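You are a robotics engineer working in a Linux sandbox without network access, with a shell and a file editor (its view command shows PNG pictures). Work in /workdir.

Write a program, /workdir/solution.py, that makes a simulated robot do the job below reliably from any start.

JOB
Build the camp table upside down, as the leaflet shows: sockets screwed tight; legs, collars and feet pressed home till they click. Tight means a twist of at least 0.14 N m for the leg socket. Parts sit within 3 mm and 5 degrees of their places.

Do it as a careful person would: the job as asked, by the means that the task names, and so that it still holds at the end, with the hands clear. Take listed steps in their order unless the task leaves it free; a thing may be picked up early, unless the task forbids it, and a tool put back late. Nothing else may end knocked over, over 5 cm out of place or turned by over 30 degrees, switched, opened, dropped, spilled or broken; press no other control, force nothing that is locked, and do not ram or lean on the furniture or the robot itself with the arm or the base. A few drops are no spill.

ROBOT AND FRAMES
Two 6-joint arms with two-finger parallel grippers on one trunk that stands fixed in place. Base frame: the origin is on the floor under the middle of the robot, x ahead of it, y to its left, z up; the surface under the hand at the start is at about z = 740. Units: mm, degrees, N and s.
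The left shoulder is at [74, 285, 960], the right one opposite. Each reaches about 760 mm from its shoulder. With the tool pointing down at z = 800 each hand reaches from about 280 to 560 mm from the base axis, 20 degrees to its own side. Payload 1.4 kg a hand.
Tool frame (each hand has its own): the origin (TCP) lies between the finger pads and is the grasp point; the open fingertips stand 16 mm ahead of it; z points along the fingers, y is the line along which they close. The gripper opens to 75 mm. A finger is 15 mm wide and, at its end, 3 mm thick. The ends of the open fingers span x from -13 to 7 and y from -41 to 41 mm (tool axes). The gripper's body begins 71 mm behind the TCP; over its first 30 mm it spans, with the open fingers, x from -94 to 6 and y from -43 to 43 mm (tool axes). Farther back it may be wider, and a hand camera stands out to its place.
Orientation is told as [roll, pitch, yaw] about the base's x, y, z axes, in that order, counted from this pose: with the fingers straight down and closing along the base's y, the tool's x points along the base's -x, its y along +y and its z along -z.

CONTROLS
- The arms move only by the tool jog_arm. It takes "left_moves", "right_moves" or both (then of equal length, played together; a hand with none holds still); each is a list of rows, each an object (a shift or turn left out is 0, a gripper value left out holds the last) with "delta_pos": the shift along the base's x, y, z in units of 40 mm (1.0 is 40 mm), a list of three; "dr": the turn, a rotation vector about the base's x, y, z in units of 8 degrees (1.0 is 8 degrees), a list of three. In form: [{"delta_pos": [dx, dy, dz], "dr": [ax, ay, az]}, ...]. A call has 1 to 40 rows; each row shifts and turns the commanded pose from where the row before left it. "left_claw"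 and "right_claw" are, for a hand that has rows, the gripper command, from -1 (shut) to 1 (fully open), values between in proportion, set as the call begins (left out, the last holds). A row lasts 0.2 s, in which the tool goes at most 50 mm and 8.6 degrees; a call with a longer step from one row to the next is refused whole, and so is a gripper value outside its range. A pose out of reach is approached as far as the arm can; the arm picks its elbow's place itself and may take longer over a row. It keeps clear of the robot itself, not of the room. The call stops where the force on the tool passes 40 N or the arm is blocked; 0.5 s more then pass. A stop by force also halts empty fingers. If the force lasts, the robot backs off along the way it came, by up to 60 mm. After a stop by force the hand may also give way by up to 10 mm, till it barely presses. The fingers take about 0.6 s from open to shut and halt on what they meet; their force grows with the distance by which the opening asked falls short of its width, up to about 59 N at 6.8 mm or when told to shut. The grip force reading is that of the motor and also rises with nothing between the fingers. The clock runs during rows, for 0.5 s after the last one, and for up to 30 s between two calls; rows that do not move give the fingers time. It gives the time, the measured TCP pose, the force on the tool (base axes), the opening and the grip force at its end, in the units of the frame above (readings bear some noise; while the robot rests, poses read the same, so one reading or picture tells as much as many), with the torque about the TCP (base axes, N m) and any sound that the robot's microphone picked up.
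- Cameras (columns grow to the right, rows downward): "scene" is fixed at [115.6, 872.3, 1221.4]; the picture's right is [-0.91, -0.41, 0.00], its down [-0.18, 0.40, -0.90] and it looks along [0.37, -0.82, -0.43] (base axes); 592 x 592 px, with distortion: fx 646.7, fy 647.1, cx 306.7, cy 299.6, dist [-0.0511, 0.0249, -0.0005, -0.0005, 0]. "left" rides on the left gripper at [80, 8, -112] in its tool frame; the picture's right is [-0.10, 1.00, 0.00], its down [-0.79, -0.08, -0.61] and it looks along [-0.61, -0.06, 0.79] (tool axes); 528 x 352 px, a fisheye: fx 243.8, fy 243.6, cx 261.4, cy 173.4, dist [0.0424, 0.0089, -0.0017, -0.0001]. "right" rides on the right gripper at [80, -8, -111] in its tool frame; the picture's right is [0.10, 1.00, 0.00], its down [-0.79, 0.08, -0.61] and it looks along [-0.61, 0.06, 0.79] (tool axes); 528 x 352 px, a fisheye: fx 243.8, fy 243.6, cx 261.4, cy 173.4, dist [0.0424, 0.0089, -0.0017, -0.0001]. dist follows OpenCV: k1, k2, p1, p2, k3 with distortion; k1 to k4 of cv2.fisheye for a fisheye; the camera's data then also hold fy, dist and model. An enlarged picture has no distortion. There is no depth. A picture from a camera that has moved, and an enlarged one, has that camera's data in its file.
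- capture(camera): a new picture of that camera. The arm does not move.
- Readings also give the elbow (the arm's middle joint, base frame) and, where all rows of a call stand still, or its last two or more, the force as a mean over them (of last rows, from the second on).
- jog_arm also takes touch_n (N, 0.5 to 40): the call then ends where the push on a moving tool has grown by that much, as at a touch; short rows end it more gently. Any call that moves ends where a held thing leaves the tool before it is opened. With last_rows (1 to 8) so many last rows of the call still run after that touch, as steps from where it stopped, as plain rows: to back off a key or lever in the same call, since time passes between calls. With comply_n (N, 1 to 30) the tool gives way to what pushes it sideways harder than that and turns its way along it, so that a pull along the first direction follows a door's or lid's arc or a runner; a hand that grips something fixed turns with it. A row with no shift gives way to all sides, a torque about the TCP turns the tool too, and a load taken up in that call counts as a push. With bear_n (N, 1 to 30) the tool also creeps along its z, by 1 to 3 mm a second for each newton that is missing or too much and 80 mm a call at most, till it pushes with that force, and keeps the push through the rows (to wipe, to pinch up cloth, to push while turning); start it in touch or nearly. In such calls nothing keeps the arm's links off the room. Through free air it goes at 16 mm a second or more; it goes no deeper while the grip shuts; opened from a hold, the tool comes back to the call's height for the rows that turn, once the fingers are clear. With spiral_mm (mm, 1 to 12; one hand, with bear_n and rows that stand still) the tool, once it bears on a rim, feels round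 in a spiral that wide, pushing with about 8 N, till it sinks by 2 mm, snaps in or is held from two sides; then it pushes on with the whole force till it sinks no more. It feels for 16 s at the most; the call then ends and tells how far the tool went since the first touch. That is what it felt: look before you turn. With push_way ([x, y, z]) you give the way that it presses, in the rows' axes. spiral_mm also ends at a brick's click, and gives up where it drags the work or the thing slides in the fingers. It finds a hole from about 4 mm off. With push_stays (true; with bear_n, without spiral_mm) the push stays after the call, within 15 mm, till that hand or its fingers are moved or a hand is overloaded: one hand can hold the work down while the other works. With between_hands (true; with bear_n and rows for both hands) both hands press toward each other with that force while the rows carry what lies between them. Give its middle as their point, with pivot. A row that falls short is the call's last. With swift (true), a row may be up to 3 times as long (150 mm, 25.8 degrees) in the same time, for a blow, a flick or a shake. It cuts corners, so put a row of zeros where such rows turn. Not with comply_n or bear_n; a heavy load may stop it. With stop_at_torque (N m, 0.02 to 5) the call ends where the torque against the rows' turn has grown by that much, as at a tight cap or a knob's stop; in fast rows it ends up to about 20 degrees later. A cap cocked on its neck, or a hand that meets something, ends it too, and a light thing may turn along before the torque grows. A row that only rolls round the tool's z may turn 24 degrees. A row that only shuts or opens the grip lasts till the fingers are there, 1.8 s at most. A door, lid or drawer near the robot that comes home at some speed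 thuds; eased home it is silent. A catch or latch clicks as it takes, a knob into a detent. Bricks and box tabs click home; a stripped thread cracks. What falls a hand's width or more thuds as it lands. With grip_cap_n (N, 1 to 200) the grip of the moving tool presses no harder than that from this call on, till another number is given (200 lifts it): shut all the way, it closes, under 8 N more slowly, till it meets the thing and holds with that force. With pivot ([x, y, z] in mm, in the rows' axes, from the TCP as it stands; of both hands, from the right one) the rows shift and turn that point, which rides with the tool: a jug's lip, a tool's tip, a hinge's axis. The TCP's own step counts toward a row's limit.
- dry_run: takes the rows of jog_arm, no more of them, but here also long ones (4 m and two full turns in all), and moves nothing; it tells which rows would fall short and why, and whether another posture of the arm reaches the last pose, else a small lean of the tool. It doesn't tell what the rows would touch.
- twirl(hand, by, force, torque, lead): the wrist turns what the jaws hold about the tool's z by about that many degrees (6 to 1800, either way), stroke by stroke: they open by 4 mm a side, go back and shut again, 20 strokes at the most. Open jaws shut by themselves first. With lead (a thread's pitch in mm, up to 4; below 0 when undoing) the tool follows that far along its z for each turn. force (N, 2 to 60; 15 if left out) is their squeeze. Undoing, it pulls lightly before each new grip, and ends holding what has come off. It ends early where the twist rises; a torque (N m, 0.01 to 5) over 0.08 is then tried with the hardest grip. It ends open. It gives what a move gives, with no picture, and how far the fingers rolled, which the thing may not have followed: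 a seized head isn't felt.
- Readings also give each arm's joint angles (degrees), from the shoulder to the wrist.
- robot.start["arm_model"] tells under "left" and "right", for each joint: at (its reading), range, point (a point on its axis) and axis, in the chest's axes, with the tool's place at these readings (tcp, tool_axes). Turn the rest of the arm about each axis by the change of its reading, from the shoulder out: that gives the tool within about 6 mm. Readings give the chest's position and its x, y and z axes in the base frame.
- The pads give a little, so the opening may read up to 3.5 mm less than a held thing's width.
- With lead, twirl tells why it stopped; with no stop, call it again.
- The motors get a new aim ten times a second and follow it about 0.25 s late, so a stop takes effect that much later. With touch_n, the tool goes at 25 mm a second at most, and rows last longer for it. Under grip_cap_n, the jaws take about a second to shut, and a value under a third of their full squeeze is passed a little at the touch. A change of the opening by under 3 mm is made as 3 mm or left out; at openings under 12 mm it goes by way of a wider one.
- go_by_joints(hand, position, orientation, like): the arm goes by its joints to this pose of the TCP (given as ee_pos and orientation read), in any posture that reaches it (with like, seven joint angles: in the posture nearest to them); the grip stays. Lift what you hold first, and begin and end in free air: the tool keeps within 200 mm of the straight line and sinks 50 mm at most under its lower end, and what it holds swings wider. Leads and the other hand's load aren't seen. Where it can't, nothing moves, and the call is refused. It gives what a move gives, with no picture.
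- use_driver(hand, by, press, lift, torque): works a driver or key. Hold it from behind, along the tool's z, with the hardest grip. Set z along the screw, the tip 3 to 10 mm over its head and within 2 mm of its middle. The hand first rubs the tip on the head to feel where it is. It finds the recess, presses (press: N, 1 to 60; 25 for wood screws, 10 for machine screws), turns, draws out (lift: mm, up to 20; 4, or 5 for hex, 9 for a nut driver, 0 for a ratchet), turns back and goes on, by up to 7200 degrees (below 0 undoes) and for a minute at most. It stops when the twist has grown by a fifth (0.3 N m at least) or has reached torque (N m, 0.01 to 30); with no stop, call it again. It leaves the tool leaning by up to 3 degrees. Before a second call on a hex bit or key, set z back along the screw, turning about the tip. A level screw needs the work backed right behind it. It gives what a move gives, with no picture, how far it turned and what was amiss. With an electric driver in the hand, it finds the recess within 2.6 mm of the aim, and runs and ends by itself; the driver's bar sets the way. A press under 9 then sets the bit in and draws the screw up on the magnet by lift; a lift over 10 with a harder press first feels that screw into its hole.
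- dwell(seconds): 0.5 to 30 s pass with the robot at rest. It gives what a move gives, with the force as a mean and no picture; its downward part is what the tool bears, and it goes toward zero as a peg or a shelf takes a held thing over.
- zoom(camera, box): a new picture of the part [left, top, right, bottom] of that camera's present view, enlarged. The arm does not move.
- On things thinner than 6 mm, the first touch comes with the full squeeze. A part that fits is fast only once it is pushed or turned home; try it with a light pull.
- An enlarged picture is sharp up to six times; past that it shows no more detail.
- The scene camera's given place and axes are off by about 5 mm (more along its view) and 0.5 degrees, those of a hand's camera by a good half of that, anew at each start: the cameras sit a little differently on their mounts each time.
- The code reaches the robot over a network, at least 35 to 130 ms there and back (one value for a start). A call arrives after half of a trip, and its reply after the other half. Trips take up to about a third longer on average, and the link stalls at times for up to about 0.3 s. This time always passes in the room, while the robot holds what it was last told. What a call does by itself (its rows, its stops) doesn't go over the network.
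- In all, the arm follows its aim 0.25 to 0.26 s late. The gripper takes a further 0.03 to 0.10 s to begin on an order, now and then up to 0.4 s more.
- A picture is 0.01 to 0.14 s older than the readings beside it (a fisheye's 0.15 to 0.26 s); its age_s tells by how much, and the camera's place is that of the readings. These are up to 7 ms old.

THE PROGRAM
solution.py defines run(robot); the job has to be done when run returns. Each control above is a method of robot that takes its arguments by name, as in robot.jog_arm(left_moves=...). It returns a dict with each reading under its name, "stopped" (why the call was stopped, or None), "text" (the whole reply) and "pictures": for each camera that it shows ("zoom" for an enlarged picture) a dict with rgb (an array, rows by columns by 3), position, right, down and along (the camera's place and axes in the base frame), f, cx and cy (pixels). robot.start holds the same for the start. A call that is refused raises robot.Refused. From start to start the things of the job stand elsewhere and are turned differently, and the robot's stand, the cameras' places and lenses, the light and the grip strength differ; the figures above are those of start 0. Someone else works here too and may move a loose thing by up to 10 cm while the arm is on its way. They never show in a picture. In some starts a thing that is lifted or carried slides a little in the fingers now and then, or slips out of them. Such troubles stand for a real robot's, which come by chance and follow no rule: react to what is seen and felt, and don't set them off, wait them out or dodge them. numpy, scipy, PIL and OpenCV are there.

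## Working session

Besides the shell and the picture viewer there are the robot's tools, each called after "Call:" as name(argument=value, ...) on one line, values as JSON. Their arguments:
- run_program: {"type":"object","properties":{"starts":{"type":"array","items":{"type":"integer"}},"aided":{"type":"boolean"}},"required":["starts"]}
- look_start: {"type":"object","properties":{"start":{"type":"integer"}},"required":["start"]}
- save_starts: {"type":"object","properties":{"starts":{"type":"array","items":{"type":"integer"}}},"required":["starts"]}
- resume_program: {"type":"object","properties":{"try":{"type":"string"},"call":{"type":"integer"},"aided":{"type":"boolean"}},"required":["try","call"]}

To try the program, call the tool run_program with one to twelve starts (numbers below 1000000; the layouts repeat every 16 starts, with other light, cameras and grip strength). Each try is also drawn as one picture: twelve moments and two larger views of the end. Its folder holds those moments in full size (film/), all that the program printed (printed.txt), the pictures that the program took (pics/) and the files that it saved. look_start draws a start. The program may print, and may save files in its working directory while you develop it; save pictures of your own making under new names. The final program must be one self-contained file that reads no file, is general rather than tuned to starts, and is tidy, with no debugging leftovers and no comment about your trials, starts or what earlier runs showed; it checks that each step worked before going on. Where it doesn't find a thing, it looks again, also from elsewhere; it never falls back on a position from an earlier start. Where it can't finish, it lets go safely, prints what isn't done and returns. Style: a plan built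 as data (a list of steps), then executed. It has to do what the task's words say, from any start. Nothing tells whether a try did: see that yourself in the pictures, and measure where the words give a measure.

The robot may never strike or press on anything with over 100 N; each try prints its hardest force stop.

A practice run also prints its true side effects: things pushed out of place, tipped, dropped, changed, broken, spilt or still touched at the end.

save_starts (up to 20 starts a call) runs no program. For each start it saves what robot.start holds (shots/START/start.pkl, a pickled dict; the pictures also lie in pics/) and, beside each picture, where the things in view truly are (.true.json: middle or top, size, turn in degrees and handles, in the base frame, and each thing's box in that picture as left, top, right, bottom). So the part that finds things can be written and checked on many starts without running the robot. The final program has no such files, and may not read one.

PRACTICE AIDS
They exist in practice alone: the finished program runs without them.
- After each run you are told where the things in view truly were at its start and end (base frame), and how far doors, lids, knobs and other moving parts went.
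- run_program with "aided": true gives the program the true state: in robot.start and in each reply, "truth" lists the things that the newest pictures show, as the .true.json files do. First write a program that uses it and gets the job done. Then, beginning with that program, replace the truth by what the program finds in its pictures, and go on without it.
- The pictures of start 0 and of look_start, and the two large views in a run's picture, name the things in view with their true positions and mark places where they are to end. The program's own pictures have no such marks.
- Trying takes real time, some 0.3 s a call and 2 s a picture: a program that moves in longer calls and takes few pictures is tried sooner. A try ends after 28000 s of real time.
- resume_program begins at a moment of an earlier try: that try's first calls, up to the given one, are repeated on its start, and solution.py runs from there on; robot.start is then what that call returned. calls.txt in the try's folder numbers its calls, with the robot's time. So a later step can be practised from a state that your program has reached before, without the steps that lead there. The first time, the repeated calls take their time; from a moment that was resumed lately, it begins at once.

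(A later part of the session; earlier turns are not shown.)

```bash
cd /workdir; cat src/f_world.py; cat src/b_shapes.py
```

```text
# ---------------------------------------------------------------- what stands where

TRUNK = (np.eye(4), (-100, -440, 800), (170, 440, 880))
ARM_BASES = [(MOUNT[hand] - 80 * UP, MOUNT[hand] + 70 * UP, 55) for hand in HANDS]
PARKED = {hand: np.array([0.0, -15.0, 65.0, 80.0, 90.0, 0.0]) for hand in HANDS}
WATCHING = {hand: backward(hand, pointing(40 * SIDE[hand], 10, MOUNT[hand] + (230, 50, 90))) for hand in HANDS}


@dataclass(eq=False)
class Part:
    """A thing with its pose relative to the board, the top or a hand; the slot is the corner it is on.

    While it is held, its refuge is the base, pose and slot that it may fall back to.
    """
    kind: str
    base: str = "board"
    local: np.ndarray = None
    slot: int = None
    turned: float = 0.0
    done: bool = False
    refuge: tuple = None


def balls(points, radius):
    points = np.reshape(points, (-1, 3))
    return np.c_[points, np.full(len(points), radius)]


def spaced(start, end, step):
    return np.linspace(start, end, 2 + int(np.max(np.abs(np.subtract(end, start))) / step))


@functools.cache
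def hand_balls(width):
    """Balls (x, y, z, radius) that cover the fingers, the gripper and its camera, in the tool frame."""
    sections, cover = np.array(FINGER)[::-1], []
    for z in (16, 12, 8, 3, -3, -11, -19, -27, -35, -44, -53, -58, -63):
        least, front, back = (np.interp(z, sections[:, 0], sections[:, k]) for k in (1, 2, 3))
        step, radius, least = (5, 0, least) if z > -12 else (11, 2, np.interp(z, (-63, -27, -12), (-94, -54, -26)))
        face = np.vstack([spaced((7, 0, z), (least, 0, z), step), spaced((7, front, z), (least, back, z), step)])
        cover += [balls((face + [0, width / 2, 0]) * [1, side, 1], radius) for side in (1, -1)]
    half = max(43, width / 2 + 26) - 7
    for z in (-71, -93):
        cover.append(balls([(x, y, z) for x in spaced(-87, 0, 16) for y in spaced(-half, half, 16)], 11))
    cover.append(balls(spaced((-TOOL_OFFSET, 0, -120), (-TOOL_OFFSET, 0, -190), 25), 36))
    cover.append(balls(spaced((-10, 0, -128), (75, 0, -122), 12), 13))
    cover.append(balls(carry(EYE, [(x, y, z) for x in (-15, 0, 15) for y in (-15, 0, 15) for z in (-5, -18)]), 7))
    return np.vstack(cover)


@functools.cache
def part_balls(kind):
    cover = []
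    for start, end, radius in SHAPES[kind].cylinders:
        axis = spaced(start, end, 7)
        thin = radius < 9
        cover.append(balls(axis if thin else axis[:, None] + np.c_[radius * RING[::4], np.zeros(12)], radius * thin))
    return np.vstack(cover)


def carry_balls(frames, cover):
    centres = cover[:, :3] @ np.swapaxes(frames[..., :3, :3], -1, -2) + frames[..., None, :3, 3]
    return np.concatenate([centres, np.broadcast_to(cover[:, 3:], centres.shape[:-1] + (1,))], -1)


def link_balls(hand, joints):
    """Balls that cover the elbow, the forearm and the wrist."""
    _, points, axes = chain(hand, joints)
    elbow, wrist, cross = (points[..., k, :] for k in (2, 3, 4))
    centres = [elbow + share * (wrist - elbow) for share in np.linspace(0, 1, 6)]
    centres += [cross, cross - 62 * SIDE[hand] * axes[..., 4, :]]
    return np.concatenate([np.stack(centres, -2), np.full(elbow.shape[:-1] + (len(centres), 1), 48.0)], -1)


def bulk_balls(hand, joints, tools):
    """Balls that cover an arm and its gripper, without the fingers."""
    cover = hand_balls(0)
    return np.concatenate([carry_balls(tools, cover[cover[:, 3] > 2]), link_balls(hand, joints)], -2)


def signed_distance(beyond):
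    return norm(np.maximum(beyond, 0)) + np.minimum(beyond.max(-1), 0)


class Obstacles:
    """Boxes (frame, low corner, high corner) and cylinders (start, end, radius)."""

    FAR = 25.0

    def __init__(self, boxes, cylinders):
        self.boxes = [(inverse(frame @ shift(*np.add(low, high) / 2)), np.subtract(high, low) / 2)
                      for frame, low, high in boxes]
        starts, ends, self.radii = (np.array(column, float) for column in zip(*cylinders))
        self.centres, self.axes, self.halves = (starts + ends) / 2, unit(ends - starts), norm(ends - starts) / 2

    def gap(self, covers):
        """The least distance from each set of balls to any obstacle, up to FAR."""
        gaps = np.full(len(covers), self.FAR)
        for first in range(0, len(covers), 64):
            some = covers[first:first + 64].astype(np.float32)
            points, radii = some[..., :3].reshape(-1, 3), some[..., 3].ravel()
            least = np.full(len(points), self.FAR, np.float32)
            for back, half in self.boxes:
                beyond = np.abs(points @ back[:3, :3].T.astype(np.float32) + back[:3, 3].astype(np.float32)) - half
                near = np.flatnonzero(np.maximum(np.maximum(beyond[:, 0], beyond[:, 1]), beyond[:, 2]) < radii + self.FAR)
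                least[near] = np.minimum(least[near], signed_distance(beyond[near]) - radii[near])
            reach = np.hypot(self.halves, self.radii) + self.FAR
            rows, k = np.nonzero(cdist(points, self.centres) < reach + radii[:, None])
            offset = points[rows] - self.centres[k]
            along = np.sum(offset * self.axes[k], -1)
            aside = norm(offset - along[:, None] * self.axes[k])
            distance = signed_distance(np.c_[aside - self.radii[k], np.abs(along) - self.halves[k]]) - radii[rows]
            np.minimum.at(least, rows, distance.astype(np.float32))
            gaps[first:first + 64] = least.reshape(len(some), -1).min(1)
        return gaps


class World:
    """The known things. Whim is how much chance the planner adds to its costs, to try another way after a setback."""

    def __init__(self, belief, arms):
        self.belief, self.arms, self.whim = belief, arms, 0.0
        self.parts = [Part(kind, "board", shift(*cup)) for cup in CUPS for kind in ("cup", "leg")]
        self.parts += [Part("stud", "top", shift(*corner, TOP_THICK), slot) for slot, corner in enumerate(CORNERS)]
        self.parts += [Part(kind, "board", shift(0, y, 7)) for kind, y in CRADLES]

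    def base(self, name):
        return self.arms[name].tool if name in HANDS else getattr(self.belief, name)

    def frame(self, part):
        return self.base(part.base) @ part.local

    def mouth(self, part):
        return carry(self.frame(part), SHAPES[part.kind].mouth)

    def middle(self, part):
        return carry(self.frame(part), SHAPES[part.kind].middle)

    def ground(self, frame, radius=0.0):
        return "top" if self.level(frame[:3, 3], radius) > self.belief.board[2, 3] else "board"

    def put(self, part, frame, hand=None):
        part.base = hand or self.ground(frame)
        part.local = inverse(self.base(part.base)) @ frame

    def without(self, parts):
        world = copy.copy(self)
        world.parts = [part for part in self.parts if part not in parts]
        return world

    def fitted(self, kind, slot):
        return next((part for part in self.parts if (part.kind, part.slot) == (kind, slot)), None)

    def stack(self, part):
        """A part and whatever shares its upright axis."""
        return [other for other in self.parts if norm((self.frame(other) - self.frame(part))[:2, 3]) < 6]

    def level(self, points, radius=0.0):
        """The height of the highest surface within a radius of each point."""
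        board, top = self.belief.board, self.belief.top
        on_top, on_board = ((np.abs(carry(inverse(frame), points)[..., :2]) < half + radius).all(-1)
                            for frame, half in ((top, TOP_HALF), (board, BOARD_HALF)))
        return board[2, 3] + np.where(on_top, TOP_THICK, np.where(on_board, 0, -BOARD_THICK))

    def rest(self, kind, frame, radius=0.0):
        """This pose, raised or lowered until the part touches what is under it."""
        corners = carry(frame, SHAPES[kind].vertices)
        corners = np.vstack([corners, (corners[len(RING):] + corners[:-len(RING)]) / 2])
        return moved(frame, UP * (self.level(corners, radius) - corners[:, 2]).max())

    def room(self, cover):
        """How far some balls are from the nearest known thing."""
        return self.obstacles(surfaces=False).gap(cover[None])[0]

    def loose(self, kind):
        return [part for part in self.parts if part.kind == kind and part.slot is None]

    def held(self, hand):
        return next((part for part in self.parts if part.base == hand), None)

    def mask(self, view, skip=(), within=np.inf):
        """Hides the arms and the known things, as far as they are within a distance of the camera."""
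        bodies = [carry(self.belief.board @ LEAFLET[0], block(*LEAFLET[1:]))]
        bodies += [carry(self.frame(part), vertices[::1 + len(vertices) // 16]) for part in self.parts
                   if part not in skip for _, vertices in SHAPES[part.kind].pieces]
        for arm in self.arms.values():
            bodies += [ball[:3] + block((-35,) * 3, (35,) * 3) for ball in link_balls(arm.hand, arm.joints)[:6]]
            if view.distance(self.belief.camera(arm.hand, arm.joints)[:3, 3]) > 30:
                bodies += [carry(arm.tool, vertices) for vertices in hand_pieces(arm.width) + [CAMERA_BODY]]
        for vertices in bodies:
            if view.distance(vertices.mean(0)) < within:
                view.hide(vertices, 2.5)

    def obstacles(self, hand=None, skip=(), surfaces=True, postures=None):
        """What is in a hand's way now, or once the other arm has taken up one of these postures."""
        board, top = self.belief.board, self.belief.top
        boxes = [TRUNK, (board @ LEAFLET[0], *LEAFLET[1:]), (board, (-900, -900, -500), (900, TABLE_LOW[1] + 10, 900))]
        if surfaces:
            boxes += [(board, (TABLE_LOW[0], -900, -90), (900, 900, -BOARD_THICK)),
                      (board, (*-BOARD_HALF, -20), (*BOARD_HALF, 0)), (top, (*-TOP_HALF, -9), (*TOP_HALF, TOP_THICK))]
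        cylinders = [(*carry(self.frame(part), [start, end]), radius) for part in self.parts
                     if part not in skip and part.base != hand for start, end, radius in SHAPES[part.kind].cylinders]
        cylinders += [(*carry(top, [(x, -100, TOP_THICK), (x, 100, TOP_THICK)]), 3.5) for x in (-43, 43)]
        cylinders += [(*carry(board, [(x, y, 0), (x, y, 14)]), 9) for kind, y in CRADLES
                      for x in (18 - SHAPES[kind].rod, SHAPES[kind].rod - 18)]
        for other in self.arms.values():
            if hand and other.hand != hand:
                joints = postures[other.hand] if postures else other.joints
                points, tool = chain(other.hand, joints)[1], self.belief.tool(other.hand, joints)
                cylinders += [(points[k], points[k + 1] + 40 * unit(points[k + 1] - points[k]), 65) for k in (1, 2, 3)]
                cylinders += [(*carry(tool, [(-44, 0, -200), (-30, 0, 20)]), 100), (*carry(tool, [(0, 0, -120), (115, 0, -120)]), 40)]
        return Obstacles(boxes, cylinders + ARM_BASES)

    def standoff(self, hand, tool):
        """A tool pose drawn back, within reach, till nothing is between the fingers or near their tips."""
        tools = np.array([tool @ shift(z=-back) for back in np.arange(0, 100, 12)])
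        tools = tools[:max(1, np.cumprod(joint_room(self.belief.joints_for(hand, tools, 2)) > 1).sum())]
        fingers = hand_balls(0)[hand_balls(0)[:, 3] <= 2]
        clear = self.obstacles(hand, surfaces=False, postures=PARKED).gap(carry_balls(tools, fingers)) > 8
        least = min(3, len(tools) - 1)
        return tools[least + clear[least:].argmax()]

    def gaps(self, obstacles, hand, joints, width, load=None, spare=0.0):
        """Clearances of an arm in these postures; load is the kind and tool-frame pose of what it holds."""
        cover = hand_balls(round(width))
        cover = cover + np.outer(cover[:, 3] > 0, [0, 0, 0, spare])
        if load:
            cover = np.vstack([cover, carry_balls(load[1], part_balls(load[0]))])
        tools = self.belief.tool(hand, joints)
        return obstacles.gap(np.concatenate([carry_balls(tools, cover), link_balls(hand, joints)], -2))


# ---------------------------------------------------------------- the kit and the hands

# Heights are counted from the board's face, places from the middle of the board or the top.
BOARD_HALF, BOARD_THICK = np.array([155.0, 418.5]), 11.0
BOARD_HEIGHT = 740 + BOARD_THICK
TABLE_LOW, TABLE_HIGH = np.array([-200.0, -620.0]), np.array([450.0, 620.0])
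TOP_HALF, TOP_THICK = np.array([115.0, 160.0]), 6.0
STOCK = {"socket": 4, "leg": 4, "long brace": 2, "short brace": 2, "collar": 4, "foot": 4}
TOPPINGS = ("collar", "foot")
CORNERS = [(85.0, -130.0), (85.0, 130.0), (-85.0, -130.0), (-85.0, 130.0)]
CUPS = [(115.0, -212.0 - 57 * k) for k in range(4)]
CRADLES = [("short brace", 211.0), ("short brace", 269.0), ("long brace", 327.0), ("long brace", 385.0)]
LEAFLET = (shift(170, 0, -BOARD_THICK) @ spin(EY, 25), (0, -235, 0), (200, 235, 340))
RING = np.stack([np.cos(np.arange(48) * math.pi / 24), np.sin(np.arange(48) * math.pi / 24)], -1)


def lathe(material, profile, frame=np.eye(4)):
    """Convex pieces (material, vertices) of a turned shape given as (radius, height) pairs."""
    rings = [carry(frame, np.c_[r * RING, np.full(len(RING), z)]) for r, z in profile]
    return [(material, np.vstack(pair)) for pair in zip(rings, rings[1:])]


def block(low, high):
    return np.array(list(itertools.product(*zip(low, high))), float)


@dataclass
class Shape:
    """Convex pieces for vision, cylinders for collisions, and what matters for gripping it.

    The bands (from, to, diameter) lie along z; in a brace, whose eyes lie a rod's length to each
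    side, along x. The tilts are those in which it rests on a level surface.
    """
    pieces: list
    cylinders: list
    height: float
    bands: list = ()
    rod: float = 0.0
    symmetries: np.ndarray = field(default_factory=lambda: spin(UP, np.arange(0, 360, 10)))
    tilts: tuple = (0,)
    squeeze: float = 200.0

    @property
    def middle(self):
        return np.array([0, 0, self.height / 2])

    @property
    def long(self):
        return self.rod > 0 or self.height > 50

    @property
    def mouth(self):
        return self.height * UP

    @property
    def vertices(self):
        return np.vstack([vertices for _, vertices in self.pieces])


def turned(profiles, steps, bands=(), **more):
    pieces = [piece for material, profile in profiles for piece in lathe(material, profile)]
    cylinders = [((0, 0, low), (0, 0, high), diameter / 2) for low, high, diameter in steps]
    return Shape(pieces, cylinders, steps[-1][1], bands or steps, **more)


def brace_shape(half):
    pieces = lathe("steel", [(3.5, z) for z in np.linspace(25 - half, half - 25, 5)], shift(z=5) @ spin(EY, 90))
    cylinders = [((25 - half, 0, 5), (half - 25, 0, 5), 3.5)]
    for end in (-1, 1):
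        pieces += lathe("dark", [(11.3, 0), (12, 0.7), (12, 9.3), (11.3, 10)], shift(x=end * half))
        pieces.append(("dark", block((end * (half - 25), -5, 0.5), (end * (half - 11), 5, 9.5))))
        cylinders.append(((end * half, 0, 0), (end * half, 0, 10), 12))
        cylinders.append(((end * (half - 25), 0, 5), (end * (half - 11), 0, 5), 6))
    return Shape(pieces, cylinders, 10, [(26 - half, half - 26, 7)], half, spin(UP, [0, 180]))


SHAPES = {
    "socket": turned([("dark", [(14.85, 0), (14.85, 14), (12, 20.3), (12, 39.4), (11.5, 40)])],
                     [(0, 16, 30), (16, 20, 27), (20, 40, 24)], [(0, 14, 30), (20, 40, 24)], tilts=(0, 96.4, 180)),
    "leg": turned([("orange", [(6.5, 0), (8, 1.5), (8, 45), (8, 87.5), (7.5, 88)]),
                   ("steel", [(6, 88), (6, 125), (6, 158), (4.5, 160)])],
                  [(0, 88, 16), (88, 160, 12)], tilts=(90,)),
    "collar": turned([("blue", [(10.4, 0), (11, 0.6), (11, 11.4), (10.4, 12)])], [(0, 12, 22)], tilts=(0, 90)),
    "foot": turned([("rubber", [(10.1, 0), (10.1, 12.6), (11.5, 17.6), (11.5, 21)]), ("cap", [(11.5, 21), (9.8, 22.7)])],
                   [(0, 14, 20.2), (14, 22.7, 23)], [(0, 12.6, 20.2), (15.5, 22, 23)], tilts=(0, 85.4, 180), squeeze=6),
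    "long brace": brace_shape(130),
    "short brace": brace_shape(85),
    "stud": turned([("steel", [(3.9, 0), (3.9, 9.8), (2.8, 11.2)])], [(0, 11.2, 8)]),
    "cup": turned([("steel", [(13, 0), (13, 22)])], [(0, 22, 26)]),
}


def resting(kind, tilt, heading, at):
    """The pose of a part that rests at this tilt, its middle over a point of a level surface."""
    shape = SHAPES[kind]
    frame = spin(UP, heading) @ spin(EY, tilt) @ shift(*-shape.middle)
    return moved(frame, at - UP * carry(frame, shape.vertices)[:, 2].min())


# Cross sections of a finger from its tip back: z, least x, and its thickness at the front and back edges.
FINGER = [(16, -5.6, 2.7, 2.7), (-11.4, -25.4, 7.6, 5), (-35, -39.3, 17.2, 10), (-53, -68, 25, 18), (-63, -94, 26, 22)]
EYE = pose(rotation(-37.6 * EY) @ rotation(90 * UP), (80, 0, -112))
CAMERA_BODY = block((7, -22, -140), (105, 22, -105))


def finger_pieces(width, sections=FINGER):
    """Both fingers as convex pieces in the tool frame."""
    rings = [np.array([(7, 0, z), (x, 0, z), (7, front, z), (x, back, z)]) + [0, width / 2, 0]
             for z, x, front, back in sections]
    return [np.vstack(pair) * [1, side, 1] for side in (1, -1) for pair in zip(rings, rings[1:])]


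def hand_pieces(width):
    half = max(45, width / 2 + 26)
    body = [block((-94, -half, -74), (7, half, -63)), block((-94, -43, -101), (7, 43, -74))]
    body += [vertices for _, vertices in lathe("dark", [(31, -200), (31, -101)], shift(x=-TOOL_OFFSET))]
    return finger_pieces(width) + body


# How far above the top's face the parts belong, and how far they slide onto what they are put on.
LEG_FLOOR = 18.0
SEATS = {"socket": 0, "leg": LEG_FLOOR, "long brace": LEG_FLOOR + 85, "short brace": LEG_FLOOR + 95,
         "collar": LEG_FLOOR + 106, "foot": LEG_FLOOR + 146}
TRAVEL = {kind: {"socket": 11.2, "leg": 40}.get(kind, LEG_FLOOR + 160) - seat for kind, seat in SEATS.items()}


def supports_of(kind, slot):
    """The kinds and slots of what a part is put on."""
    slots = [slot, slot + (1 if kind == "long brace" else 2)] if SHAPES[kind].rod else [slot]
    return [({"socket": "stud", "leg": "socket"}.get(kind, "leg"), k) for k in slots]


def home(kind, slot):
    x, y = CORNERS[slot]
    height = TOP_THICK + SEATS[kind]
    if kind == "long brace":
        return shift(x, 0, height) @ spin(UP, 90)
    return shift(x * (kind != "short brace"), y, height)
```

```bash
cd /workdir; cat src/g_plan.py
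```

```text
# ---------------------------------------------------------------- grips, routes and paths

LIFT, HOVER = 34.0, 14.0
REGRIP = 1.2
JOINT_LEVERS = np.array([9, 8, 6, 4, 3.5, 2.5])
CHANCE = np.random.default_rng(0)


@dataclass
class Grasp:
    """The tool's pose in a part's frame, the width held, the opening to come with, and how poor a hold it is."""
    frame: np.ndarray
    width: float
    opening: float
    cost: float


def in_view(points, width):
    """Whether the hand's camera has a free sight of these tool-frame points."""
    local = carry(inverse(EYE), points)
    framed = np.abs(np.arctan2(local[:, :2], local[:, 2:])) < np.radians([50, 37])
    free = angle((points - EYE[:3, 3]) * [1, 0, 1], UP) < (50 if width > 11 else 27)
    return framed.all(-1) & free


def rod_grasps(shape):
    """Pinches of a brace's rod, deep ones for a cradle and shallow ones for a level surface."""
    low, high, width = shape.bands[0]
    found = []
    for turn, roll, tilt, floor in itertools.product((0, 180), range(-45, 46, 15), range(-45, 46, 15), (-4.5, 1.7)):
        opening = width + (14 if abs(roll) < 20 and floor < 0 else 7)
        tool = shift(z=5) @ spin(EX, roll) @ pointing(turn, tilt, (0, 0, 0))
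        lowest = carry(tool, block((-5.6, -opening / 2 - 2.7, 0), (7, opening / 2 + 2.7, 0)))[:, 2].min()
        reach = min(7.0, (lowest - floor) / -tool[2, 2])
        grip = reach + 6 * math.tan(math.radians(abs(tilt)))
        cost = abs(roll) / 60 + abs(tilt) / 150 + 2 / max(grip, 0.1) + 1.0 * (floor > 0)
        found += [Grasp(shift(along) @ tool @ shift(z=reach - 16), width, opening, cost + abs(along) / 120)
                  for along in np.linspace(low + 16, high - 16, 5) if grip > 3]
    return found


@functools.cache
def grasps(kind):
    """A spread of pinches in which the fingers have a line of contact and touch nothing else."""
    shape = SHAPES[kind]
    if shape.rod:
        return rod_grasps(shape)
    body, sections, found = Obstacles([], shape.cylinders), np.array(FINGER)[::-1], []
    for (low, high, width), tilt in itertools.product(shape.bands, range(-140, 141, 10)):
        line = balls(np.outer(np.arange(low + 0.25, high, 0.5), UP), 0)
        cover = hand_balls(round(width + 1.5))
        fingers, rest = cover[cover[:, 3] <= 2] * [1, 1, 1, 0], cover[cover[:, 3] > 2]
        short = high - low < 25
        heights = spaced(low - 2, high + 2, 1) if short else spaced(low + 9, high - 9, 25)
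        tools = np.array([pointing(0, tilt, (0, 0, height)) @ shift(z=-depth) for height in heights for depth in (2, 6, 9.5)])
        x, _, z = np.moveaxis(carry_balls(inverse(tools), line)[..., :3], -1, 0)
        inside = np.minimum(np.minimum(16 - z, 7 - x), 0.8 * (x - np.interp(z, sections[:, 0], sections[:, 1])))
        contact = np.minimum(np.sum(np.clip((inside - 1) / 3, 0, 1) * (z > -25), -1) / 2, 14)
        placed = carry_balls(tools, fingers)
        fine = (contact > 3.4) & (body.gap(placed) > 0) & (body.gap(carry_balls(tools, rest)) > 3)
        if abs(tilt) < 70:
            fine &= placed[..., 2].min(-1) > 2.4
        tips = (tools @ shift(z=16))[:, :3, 3]
        merit = np.where(fine, contact + 0.02 * (tips[:, 2] - 5 * np.abs(tips[:, 0])), -np.inf)
        for _ in range(4):
            k = merit.argmax()
            if np.isfinite(merit[k]):
                unseen = not in_view(carry(inverse(tools[k]), [[0, 0, shape.middle[2] * short]]), width)[0]
                found.append(Grasp(tools[k], width, width + 14, 4 / contact[k] + 1.5 * unseen))
                merit[norm(tips - tips[k]) < (2.9 if short else 12)] = -np.inf
    if kind == "socket":
        found += [Grasp(shift(*shape.middle) @ spin(EX, side) @ pointing(0, 0, (0, 0, 13)), 40, 54, 0.9) for side in (-90, 90)]
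    return found


@functools.cache
def rough_grasps(kind):
    """Narrow, shallow and slanted pinches for getting a part out of a tight place, and the holds that they straighten into."""
    shape, picks, holds = SHAPES[kind], [], []
    shallow = [replace(grasp, frame=grasp.frame @ shift(x=aside, z=-3.5), cost=grasp.cost + 0.5) for grasp in grasps(kind)
               for aside in (0, 2) if shape.height < 25 and 8 < carry(inverse(grasp.frame), shape.middle)[2] < 10]
    for grasp, slant in itertools.product(grasps(kind) + shallow, (0,) if shape.long else range(-24, 25, 8)):
        frame = shift(*shape.middle) @ spin(EX, slant) @ shift(*-shape.middle) @ grasp.frame
        across = carry(inverse(frame), shape.vertices)[:, 1]
        opening = round((np.ptp(across) if slant else grasp.width) + 7)
        frame = frame @ shift(y=(across.min() + across.max()) / 2 * bool(slant))
        picks.append(Grasp(frame, grasp.width, opening, grasp.cost + abs(slant) / 20))
        holds.append(replace(grasp, opening=opening))
    return picks, holds


def strain(joints, least=3.0):
    room = joint_room(joints)
    awkward = np.abs(joints[..., 4:] - [90, 0]).sum(-1) / 300 + np.maximum(0, 65 - joints[..., 2]) / 60
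    return np.where(room > least, np.maximum(0, 1 - room / 18), np.inf) + awkward


def pressing_cost(hand, joints, force):
    """How badly postures suit for pressing: the joints give way, and the pose aimed at has to be within reach."""
    pressed, give = joints + wind_up(hand, joints, -force * UP), lag(hand, joints, force) / MOST_LAG
    free = Obstacles([TRUNK], ARM_BASES).gap(bulk_balls(hand, pressed, forward(hand, pressed))) > 0
    return np.where(free & (joint_room(pressed) > 0), give + 2 * np.maximum(0, give - 1), 3)


class Stance:
    """A pose of a part, maybe on supports that it is slid onto, and what coming and going there costs each hand.

    The costs, by grasp and symmetry, begin as hopeful guesses and are checked on demand.
    """

    def __init__(self, world, part, frame, rise=LIFT, supports=(), force=0.0, extra=0.0, spare=0.0, choices=None,
                 postures=PARKED):
        rise = world.mouth(supports[0])[2] - frame[2, 3] + HOVER if supports else rise
        self.world, self.part, self.frame, self.rise, self.supports = world, part, frame, rise, supports
        self.force, self.extra, self.spare, self.postures = force, extra, spare, postures
        self.grasps = choices or grasps(part.kind)
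        self.tools = frame @ SHAPES[part.kind].symmetries @ np.array([grasp.frame for grasp in self.grasps])[:, None]
        self.openings = np.array([grasp.opening for grasp in self.grasps])
        heights = self.tools[..., 2, :] @ np.array([(7, 0, 16, 1), (-5.6, 0, 16, 1), (-94, 0, -63, 1), (87, 0, -120, 1)]).T
        sideways = np.abs(self.tools[..., 2, 1])
        tips = heights[..., :2].min(-1) - sideways * (self.openings[:, None] / 2 + 2.7)
        body = np.minimum(heights[..., 2] - 43 * sideways, heights[..., 3] - 19) + BOARD_THICK
        above = np.minimum(tips, body) > world.level(carry(frame, SHAPES[part.kind].middle), -20) + 1.5
        self.costs, self.checked, self.obstacles = {}, {}, {}
        for hand in HANDS:
            self.costs[hand], self.checked[hand] = np.full(above.shape, np.inf), np.zeros(above.shape, bool)
            guess = world.belief.guess_joints(hand, np.array([self.tools[above], moved(self.tools[above], rise * UP)]))
            self.costs[hand][above] = strain(guess, -3).max(0) + extra

    def check(self, hand, indices, count=3):
        """Checks the most hopeful symmetries of these grasps for reach and clearance, also on the way up and back."""
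        costs, world = self.costs[hand], self.world
        best = np.argsort(costs[indices], axis=1)[:, :count]
        rows, columns = np.repeat(indices, best.shape[1]), best.ravel()
        fresh = np.isfinite(costs[rows, columns]) & ~self.checked[hand][rows, columns]
        rows, columns = rows[fresh], columns[fresh]
        if not len(rows):
            return
        if hand not in self.obstacles:
            self.obstacles[hand] = world.obstacles(hand, [self.part], postures=self.postures)
        tools = self.tools[rows, columns]
        ways = [moved(tools, share * self.rise * UP) for share in (0, 0.5, 1)] + [tools @ shift(z=-share * BACK_OFF) for share in (0.5, 1)]
        joints = world.belief.joints_for(hand, np.array(ways), 2)
        found, least = strain(joints, 3 + self.spare).max(0) + self.extra, np.full(len(rows), np.inf)
        if self.force:
            found += pressing_cost(hand, joints[0], self.force)
        for posture, opening in itertools.product(joints, set(self.openings[rows])):
            alive = np.isfinite(found) & (least > 1.5) & (self.openings[rows] == opening)
            if alive.any():
                gaps = world.gaps(self.obstacles[hand], hand, posture[alive], opening, spare=self.spare)
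                least[alive] = np.minimum(least[alive], gaps)
        found += 0.5 * np.maximum(0, 1 - least / 10) + 1.0 * np.maximum(0, 1 - least / 4)
        found += 2.5 * np.maximum(0, 1 - self.things.gap(bulk_balls(hand, joints[0], tools)) / 14)
        costs[rows, columns] = np.where(least > 1.5, found, np.inf)
        self.checked[hand][rows, columns] = True

    def things(self):
        return self.world.obstacles(skip=[self.part], surfaces=False)

    def hopes(self):
        """Costs by hand, grasp and symmetry; unchecked ones count as a little worse than guessed."""
        return np.array([self.costs[hand] + 0.3 * ~self.checked[hand] for hand in HANDS])

    def best(self, hand):
        """The cheapest cost and tool pose for one hand."""
        while True:
            hopes = self.hopes()[HANDS.index(hand)]
            g, k = np.unravel_index(hopes.argmin(), hopes.shape)
            if np.isinf(hopes[g, k]) or self.checked[hand][g, k]:
                return hopes[g, k], self.tools[g, k]
            self.check(hand, np.argsort(hopes.min(1))[:8])


@dataclass
class Move:
    """One grip; pick is the tool's pose in the part's frame."""
    hand: str
    grasp: Grasp
    pick: np.ndarray
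    target: Stance


def cheapest_moves(start, stops, goals, limit=np.inf):
    """The cheapest chain of grips from a stance to a goal, by way of any stops, and its cost."""
    if not goals:
        return [], np.inf
    nodes = [start, *stops, *goals]
    own = np.array([grasp.cost for grasp in start.grasps]) + REGRIP
    own = own + start.world.whim * (CHANCE.random((2, len(own))) + CHANCE.random((2, 1)))
    hopes = np.array([node.hopes().min(-1) for node in nodes], np.float32)
    lengths = np.array([(hope + own + hopes).min((1, 2)) for hope in hopes])
    while True:
        graph = np.where(np.isfinite(lengths), lengths, 0)
        graph[-len(goals):] = 0
        costs, before = dijkstra(graph, indices=0, return_predecessors=True)
        path = [len(nodes) - len(goals) + costs[-len(goals):].argmin()]
        if not costs[path[0]] < limit:
            return [], np.inf
        while path[0]:
            path.insert(0, before[path[0]])
        moves = []
        for i, j in zip(path, path[1:]):
            both = hopes[i] + own + hopes[j]
            h, g = np.unravel_index(both.argmin(), both.shape)
            hand, picks = HANDS[h], {k: nodes[k].hopes()[h, g].argmin() for k in (i, j)}
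            if all(nodes[k].checked[hand][g, picks[k]] for k in (i, j)):
                moves.append(Move(hand, nodes[j].grasps[g], inverse(nodes[i].frame) @ nodes[i].tools[g, picks[i]], nodes[j]))
                continue
            for k in (i, j):
                nodes[k].check(hand, np.argsort(both[h])[:min(8, np.isfinite(both[h]).sum())])
                hopes[k] = nodes[k].hopes().min(-1)
                lengths[k] = lengths[:, k] = (hopes[k] + own + hopes).min((1, 2))
            break
        else:
            return moves, costs[path[-1]]


def free_spots(world, part, anchors, heading=0):
    """Level places with room around them for a part, one near each anchor and well apart."""
    shape, board = SHAPES[part.kind], world.belief.board
    length = 2 * shape.rod or shape.height * (part.kind == "leg")
    reach = 20 if length else shape.height / 2 + 12
    offsets = spaced(-length / 2, length / 2, 25)[:, None] * (rotation(heading * UP) @ EX)
    spots = carry(board, [(x, y, 0) for x in range(-130, 131, 13) for y in range(-520, 400, 13)])
    ends = spots[:, None] + offsets[[0, len(offsets) // 2, -1]]
    spots[:, 2] = world.level(ends, reach + 4).max(1)
    spots = spots[spots[:, 2] == world.level(ends, -reach - 4).min(1)]
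    obstacles = world.obstacles(skip=[part], surfaces=False)
    room = obstacles.gap(balls(spots[:, None] + offsets + 12 * UP, reach).reshape(len(spots), -1, 4))
    wide = obstacles.gap(balls(spots + 90 * UP, 60)[:, None])
    costs, chosen = np.where(room > 4, -room / 25 - wide / 50, np.inf), []
    for anchor in anchors:
        if np.isfinite(costs).any():
            chosen.append(spots[np.argmin(costs + norm((spots - anchor)[:, :2]) / 150)])
            costs[norm(spots - chosen[-1]) < 45] = np.inf
    return chosen


def stages(world, part, goal, choices=None):
    """Stances in which a part can be set down to be gripped anew."""
    shape, board, top = SHAPES[part.kind], world.belief.board, world.belief.top
    anchors = np.array([(*xy, goal[2]) for xy in ((420, 0), (420, -220), goal[:2], (400, 120), (450, 300))])
    if shape.rod:
        frames = [board @ shift(0, y, 7) for kind, y in CRADLES if kind == part.kind]
        if part.kind == "short brace" and not world.loose("long brace"):
            frames += [top @ shift(0, y, home("long brace", 0)[2, 3] + 8.5) for y in (0, -50, 50)]
        frames += [resting(part.kind, 0, heading, spot) for heading in (0, 90, 45, 135)
                   for spot in free_spots(world, part, anchors, heading)]
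    elif part.kind == "leg":
        frames = [resting(part.kind, 90, heading + turn, spot) for heading in range(0, 180, 30)
                  for spot in free_spots(world, part, anchors[:2], heading) for turn in (0, 180)]
    else:
        spots = free_spots(world, part, np.vstack([anchors] * 2))
        frames = [resting(part.kind, 0, 0, spot) for spot in spots]
        frames += [resting(part.kind, shape.tilts[1], heading, spot) for spot in spots[:2] for heading in range(0, 360, 45)]
    taken = [world.frame(other) for other in world.parts if other.kind == part.kind and other.base not in HANDS]
    places = [(frame, []) for frame in frames] + [(world.frame(cup), [cup]) for cup in world.loose("cup") if part.kind == "leg"]
    for frame, supports in places:
        if all(norm(other[:3, 3] - frame[:3, 3]) > 20 or angle(other[:3, 2], frame[:3, 2]) > 20 for other in taken):
            yield Stance(world, part, frame, supports=supports, spare=3, choices=choices)


def route(world, part, goals):
    """The moves that take a part to one of its goals; none if there is no way."""
    start = Stance(world, part, world.frame(part))
    moves, cost = cheapest_moves(start, [], goals)
    if goals and cost > 4.5:
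        longer, _ = cheapest_moves(start, list(stages(world, part, goals[0].frame[:3, 3])), goals, cost - 0.5)
        moves = longer or moves
    return moves


def havens(world, part, blocked, choices=None):
    """Stances in which a part is away from a blocked one. A leg waits best in a socket; collars and feet keep off the top."""
    sockets = [other for other in world.parts if other.kind == "socket" and other.done and not world.fitted("leg", other.slot)]
    if part.kind == "leg" and sockets:
        return [Stance(world, part, world.belief.top @ home("leg", socket.slot), supports=[socket]) for socket in sockets]
    return [stance for stance in stages(world, part, world.middle(part), choices)
            if norm((stance.frame[:3, 3] - world.middle(blocked))[:2]) > (80 if part is blocked else 170)
            and not (part.kind in TOPPINGS and world.ground(stance.frame, 50) == "top")]


def rough_move(world, part):
    """A part and a move that gets it out of a tight place, if there is one."""
    picks, holds = rough_grasps(part.kind)
    moves, _ = cheapest_moves(Stance(world, part, world.frame(part), choices=picks), [], havens(world, part, part, holds))
    return (part, moves[0]) if moves else None


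def clearing_move(world, part):
    """One of the fewest loose things that keep a part from being taken, and a move that gets it out of the way."""
    near = sorted((other for kind in STOCK for other in world.loose(kind) if other is not part),
                  key=lambda other: norm((world.middle(other) - world.middle(part))[:2]))[:4]
    for group in (group for count in (1, 2, 3) for group in itertools.combinations(near, count)):
        start = Stance(world.without(group), part, world.frame(part), choices=rough_grasps(part.kind)[0])
        if any(start.best(hand)[0] < 2.5 + len(group) for hand in HANDS):
            for other in group:
                if moves := route(world, other, havens(world, other, part)):
                    return other, moves[0]
    return None


def hemmed_in(world, plan):
    """The loose collars and feet that will be hard to take once the legs and braces stand."""
    later = world.without([part for part in world.parts if SHAPES[part.kind].long])
    later.parts += [Part(step.kind, "top", home(step.kind, step.slot)) for step in plan if step.kind not in TOPPINGS]
    starts = [Stance(later, part, world.frame(part)) for kind in TOPPINGS for part in world.loose(kind)]
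    return [start.part for start in starts if world.ground(start.frame, 100) == "top" and min(start.best(hand)[0] for hand in HANDS) > 2]


def firmest_move(world, part):
    """The grip that suits best for pressing a part where it stands."""
    start, goal = (Stance(world, part, world.frame(part), 0, force=25) for _ in range(2))
    moves, _ = cheapest_moves(start, [], [goal])
    if not moves:
        raise Setback(f"the {part.kind} can't be gripped where it stands")
    return moves[0]


def longest_stroke(world, part, frame):
    """The hand, the grasp and the clockwise run of spins, in degrees, that turn a socket best."""
    upper = {round(angle(grasp.frame[:3, 2], -UP)): replace(grasp, opening=44) for grasp in grasps(part.kind)[::-1]
             if grasp.frame[2, 3] > 25 and grasp.frame[0, 2] >= 0 and grasp.frame[2, 2] < -0.45}
    stance, best = Stance(world, part, frame, 5, spare=3, choices=list(upper.values()), postures=WATCHING), (0.0, None)
    for hand in HANDS:
        stance.check(hand, np.arange(len(upper)), 36)
        for (tilt, grasp), costs in zip(upper.items(), stance.costs[hand]):
            for first, count in itertools.product(range(36), range(4, 19)):
                merit = np.sum(1.3 - costs[(first - np.arange(count)) % 36]) * (1 - tilt / 120)
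                if merit > best[0]:
                    best = (merit, (hand, grasp, 10.0 * (first - np.arange(count))))
    if not best[0]:
        raise Setback("there is no room to turn the socket")
    return best[1]


def joint_span(start, end):
    """About how far the hand travels between two postures, in mm."""
    return norm((end - start) * JOINT_LEVERS)


def find_path(world, hand, goal, width, load, margin):
    """Joint waypoints to a goal posture, by way of raised postures where the straight way is blocked."""
    start, obstacles = world.arms[hand].joints, world.obstacles(hand)
    ends = np.array([start, goal])
    tight = world.gaps(obstacles, hand, ends, width, load) - 1.5

    @functools.cache
    def free(i, j):
        samples = np.linspace(nodes[i], nodes[j], 2 + int(joint_span(nodes[i], nodes[j]) / 12))
        needed = np.minimum(margin, (tight + 0.15 * joint_span(ends, samples[:, None])).min(-1))
        return all((world.gaps(obstacles, hand, samples[k::4], width, load) >= needed[k::4]).all()
                   for k in range(min(4, len(samples))))

    def way_out(joints):
        for _ in range(12):
            tries = np.clip(joints + CHANCE.normal(0, 7 / JOINT_LEVERS, (40, 6)), JOINT_LOW + 2, JOINT_HIGH - 2)
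            joints = tries[np.argmax(world.gaps(obstacles, hand, tries, width, load) + 0.3 * forward(hand, tries)[:, 2, 3])]
            yield joints

    tools = world.belief.tool(hand, ends)
    lifts = [np.array([0, -a, -b, c, 0, 0]) for a, b, c in ((12, 0, 6), (25, 0, 12), (25, 20, 30), (45, -10, 20))]
    near = [[joints + lift for lift in lifts]
            + [world.belief.joints_for(hand, moved(tool, up * UP - back * unit((tool[:3, 3] - MOUNT[hand]) * [1, 1, 0])), 2)
               for up, back in ((40, 0), (90, 0), (150, 0), (40, 60), (110, 70), (200, 80))]
            + [world.belief.joints_for(hand, tool @ shift(z=-70), 2)] for joints, tool in zip(ends, tools)]
    nodes = [start, goal] + [joints for side in near for joints in side if joint_room(joints) > 1]
    nodes += list(np.clip(CHANCE.normal(ends.mean(0) - [0, 25, 5, 0, 0, 0], [20, 15, 20, 25, 20, 30], (12, 6)),
                          JOINT_LOW + 5, JOINT_HIGH - 5))
    nodes = np.array(nodes + [joints for end in ends if margin < 15 for joints in way_out(end)])
    usable = np.r_[True, True, world.gaps(obstacles, hand, nodes[2:], width, load) > min(margin, tight.min() + 2)]
    lengths = np.where(usable & usable[:, None], joint_span(nodes, nodes[:, None]) + 40, np.inf)
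    while True:
        _, before = dijkstra(np.where(np.isfinite(lengths), lengths, 0), indices=1, return_predecessors=True)
        if before[0] < 0:
            return None
        path = [0]
        while path[-1] != 1:
            path.append(before[path[-1]])
        blocked = next((edge for edge in zip(path, path[1:]) if not free(*edge)), None)
        if blocked is None:
            return nodes[path[1:]]
        lengths[blocked], lengths[blocked[::-1]] = np.inf, np.inf


def viewpoints(world, hand, targets, distance, seen_from=(), skip=(), beside=None):
    """Postures from which a hand's camera has a free view of some points, best first.

    The view is steep, or from the side where it is to watch the arm beside it at work.
    """
    target = np.mean(targets, 0)
    turns = np.array([pointing(heading, tilt, (0, 0, 0)) for heading in range(-120, 121, 15) for tilt in range(-15, 96, 10)])
    rays = np.concatenate([turns[:, :3, :3] @ rotation(-a * EY)[:, 2] for a in (12, 27)] * 4)
    ranges = np.repeat(distance * np.array([1, 1.25, 1.5, 1.8]), len(rays) // 4)
    eyes = target - rays * ranges[:, None]
    turns = np.concatenate([turns] * 8)
    joints = world.belief.joints_for(hand, moved(turns, eyes - turns[:, :3, :3] @ EYE[:3, 3]), 2)
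    costs = (strain(joints) + np.abs(angle(rays, -UP) - (60 if beside else 0)) / 40 + ranges / distance
             + np.abs(joints[:, 4:] - [90, 0]).sum(-1) / 200 + joint_span(joints, world.arms[hand].joints) / 1500)
    for eye in seen_from:
        costs += 2 * np.maximum(0, 1 - angle(rays, target - eye) / 30)
        if beside:
            costs += 1.5 * np.abs(unit(rays[:, :2]) @ unit((target - eye)[:2])) ** 2 / len(seen_from)
    order = np.argsort(costs)[:min(400, np.isfinite(costs).sum())]
    order = order[world.gaps(world.obstacles(hand, postures=None if beside else PARKED), hand, joints[order], OPEN) > 20][:80]
    things = world.obstacles(skip=skip, surfaces=False)
    for point in targets if len(order) else ():
        sights = point + (eyes[order] - point)[:, None] * np.linspace(0.08, 1, 30)[:, None]
        hidden = things.gap(balls(sights, 12).reshape(-1, 30, 4)) < 0
        if beside:
            cover = np.vstack([carry_balls(beside.tool, hand_balls(round(beside.width))), link_balls(beside.hand, beside.joints)])
            hidden |= (cdist(sights.reshape(-1, 3), cover[:, :3]) < cover[:, 3] + 9).reshape(len(order), -1).any(1)
        costs[order] += 1.5 * hidden
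    return list(joints[order[np.argsort(costs[order])]])
```

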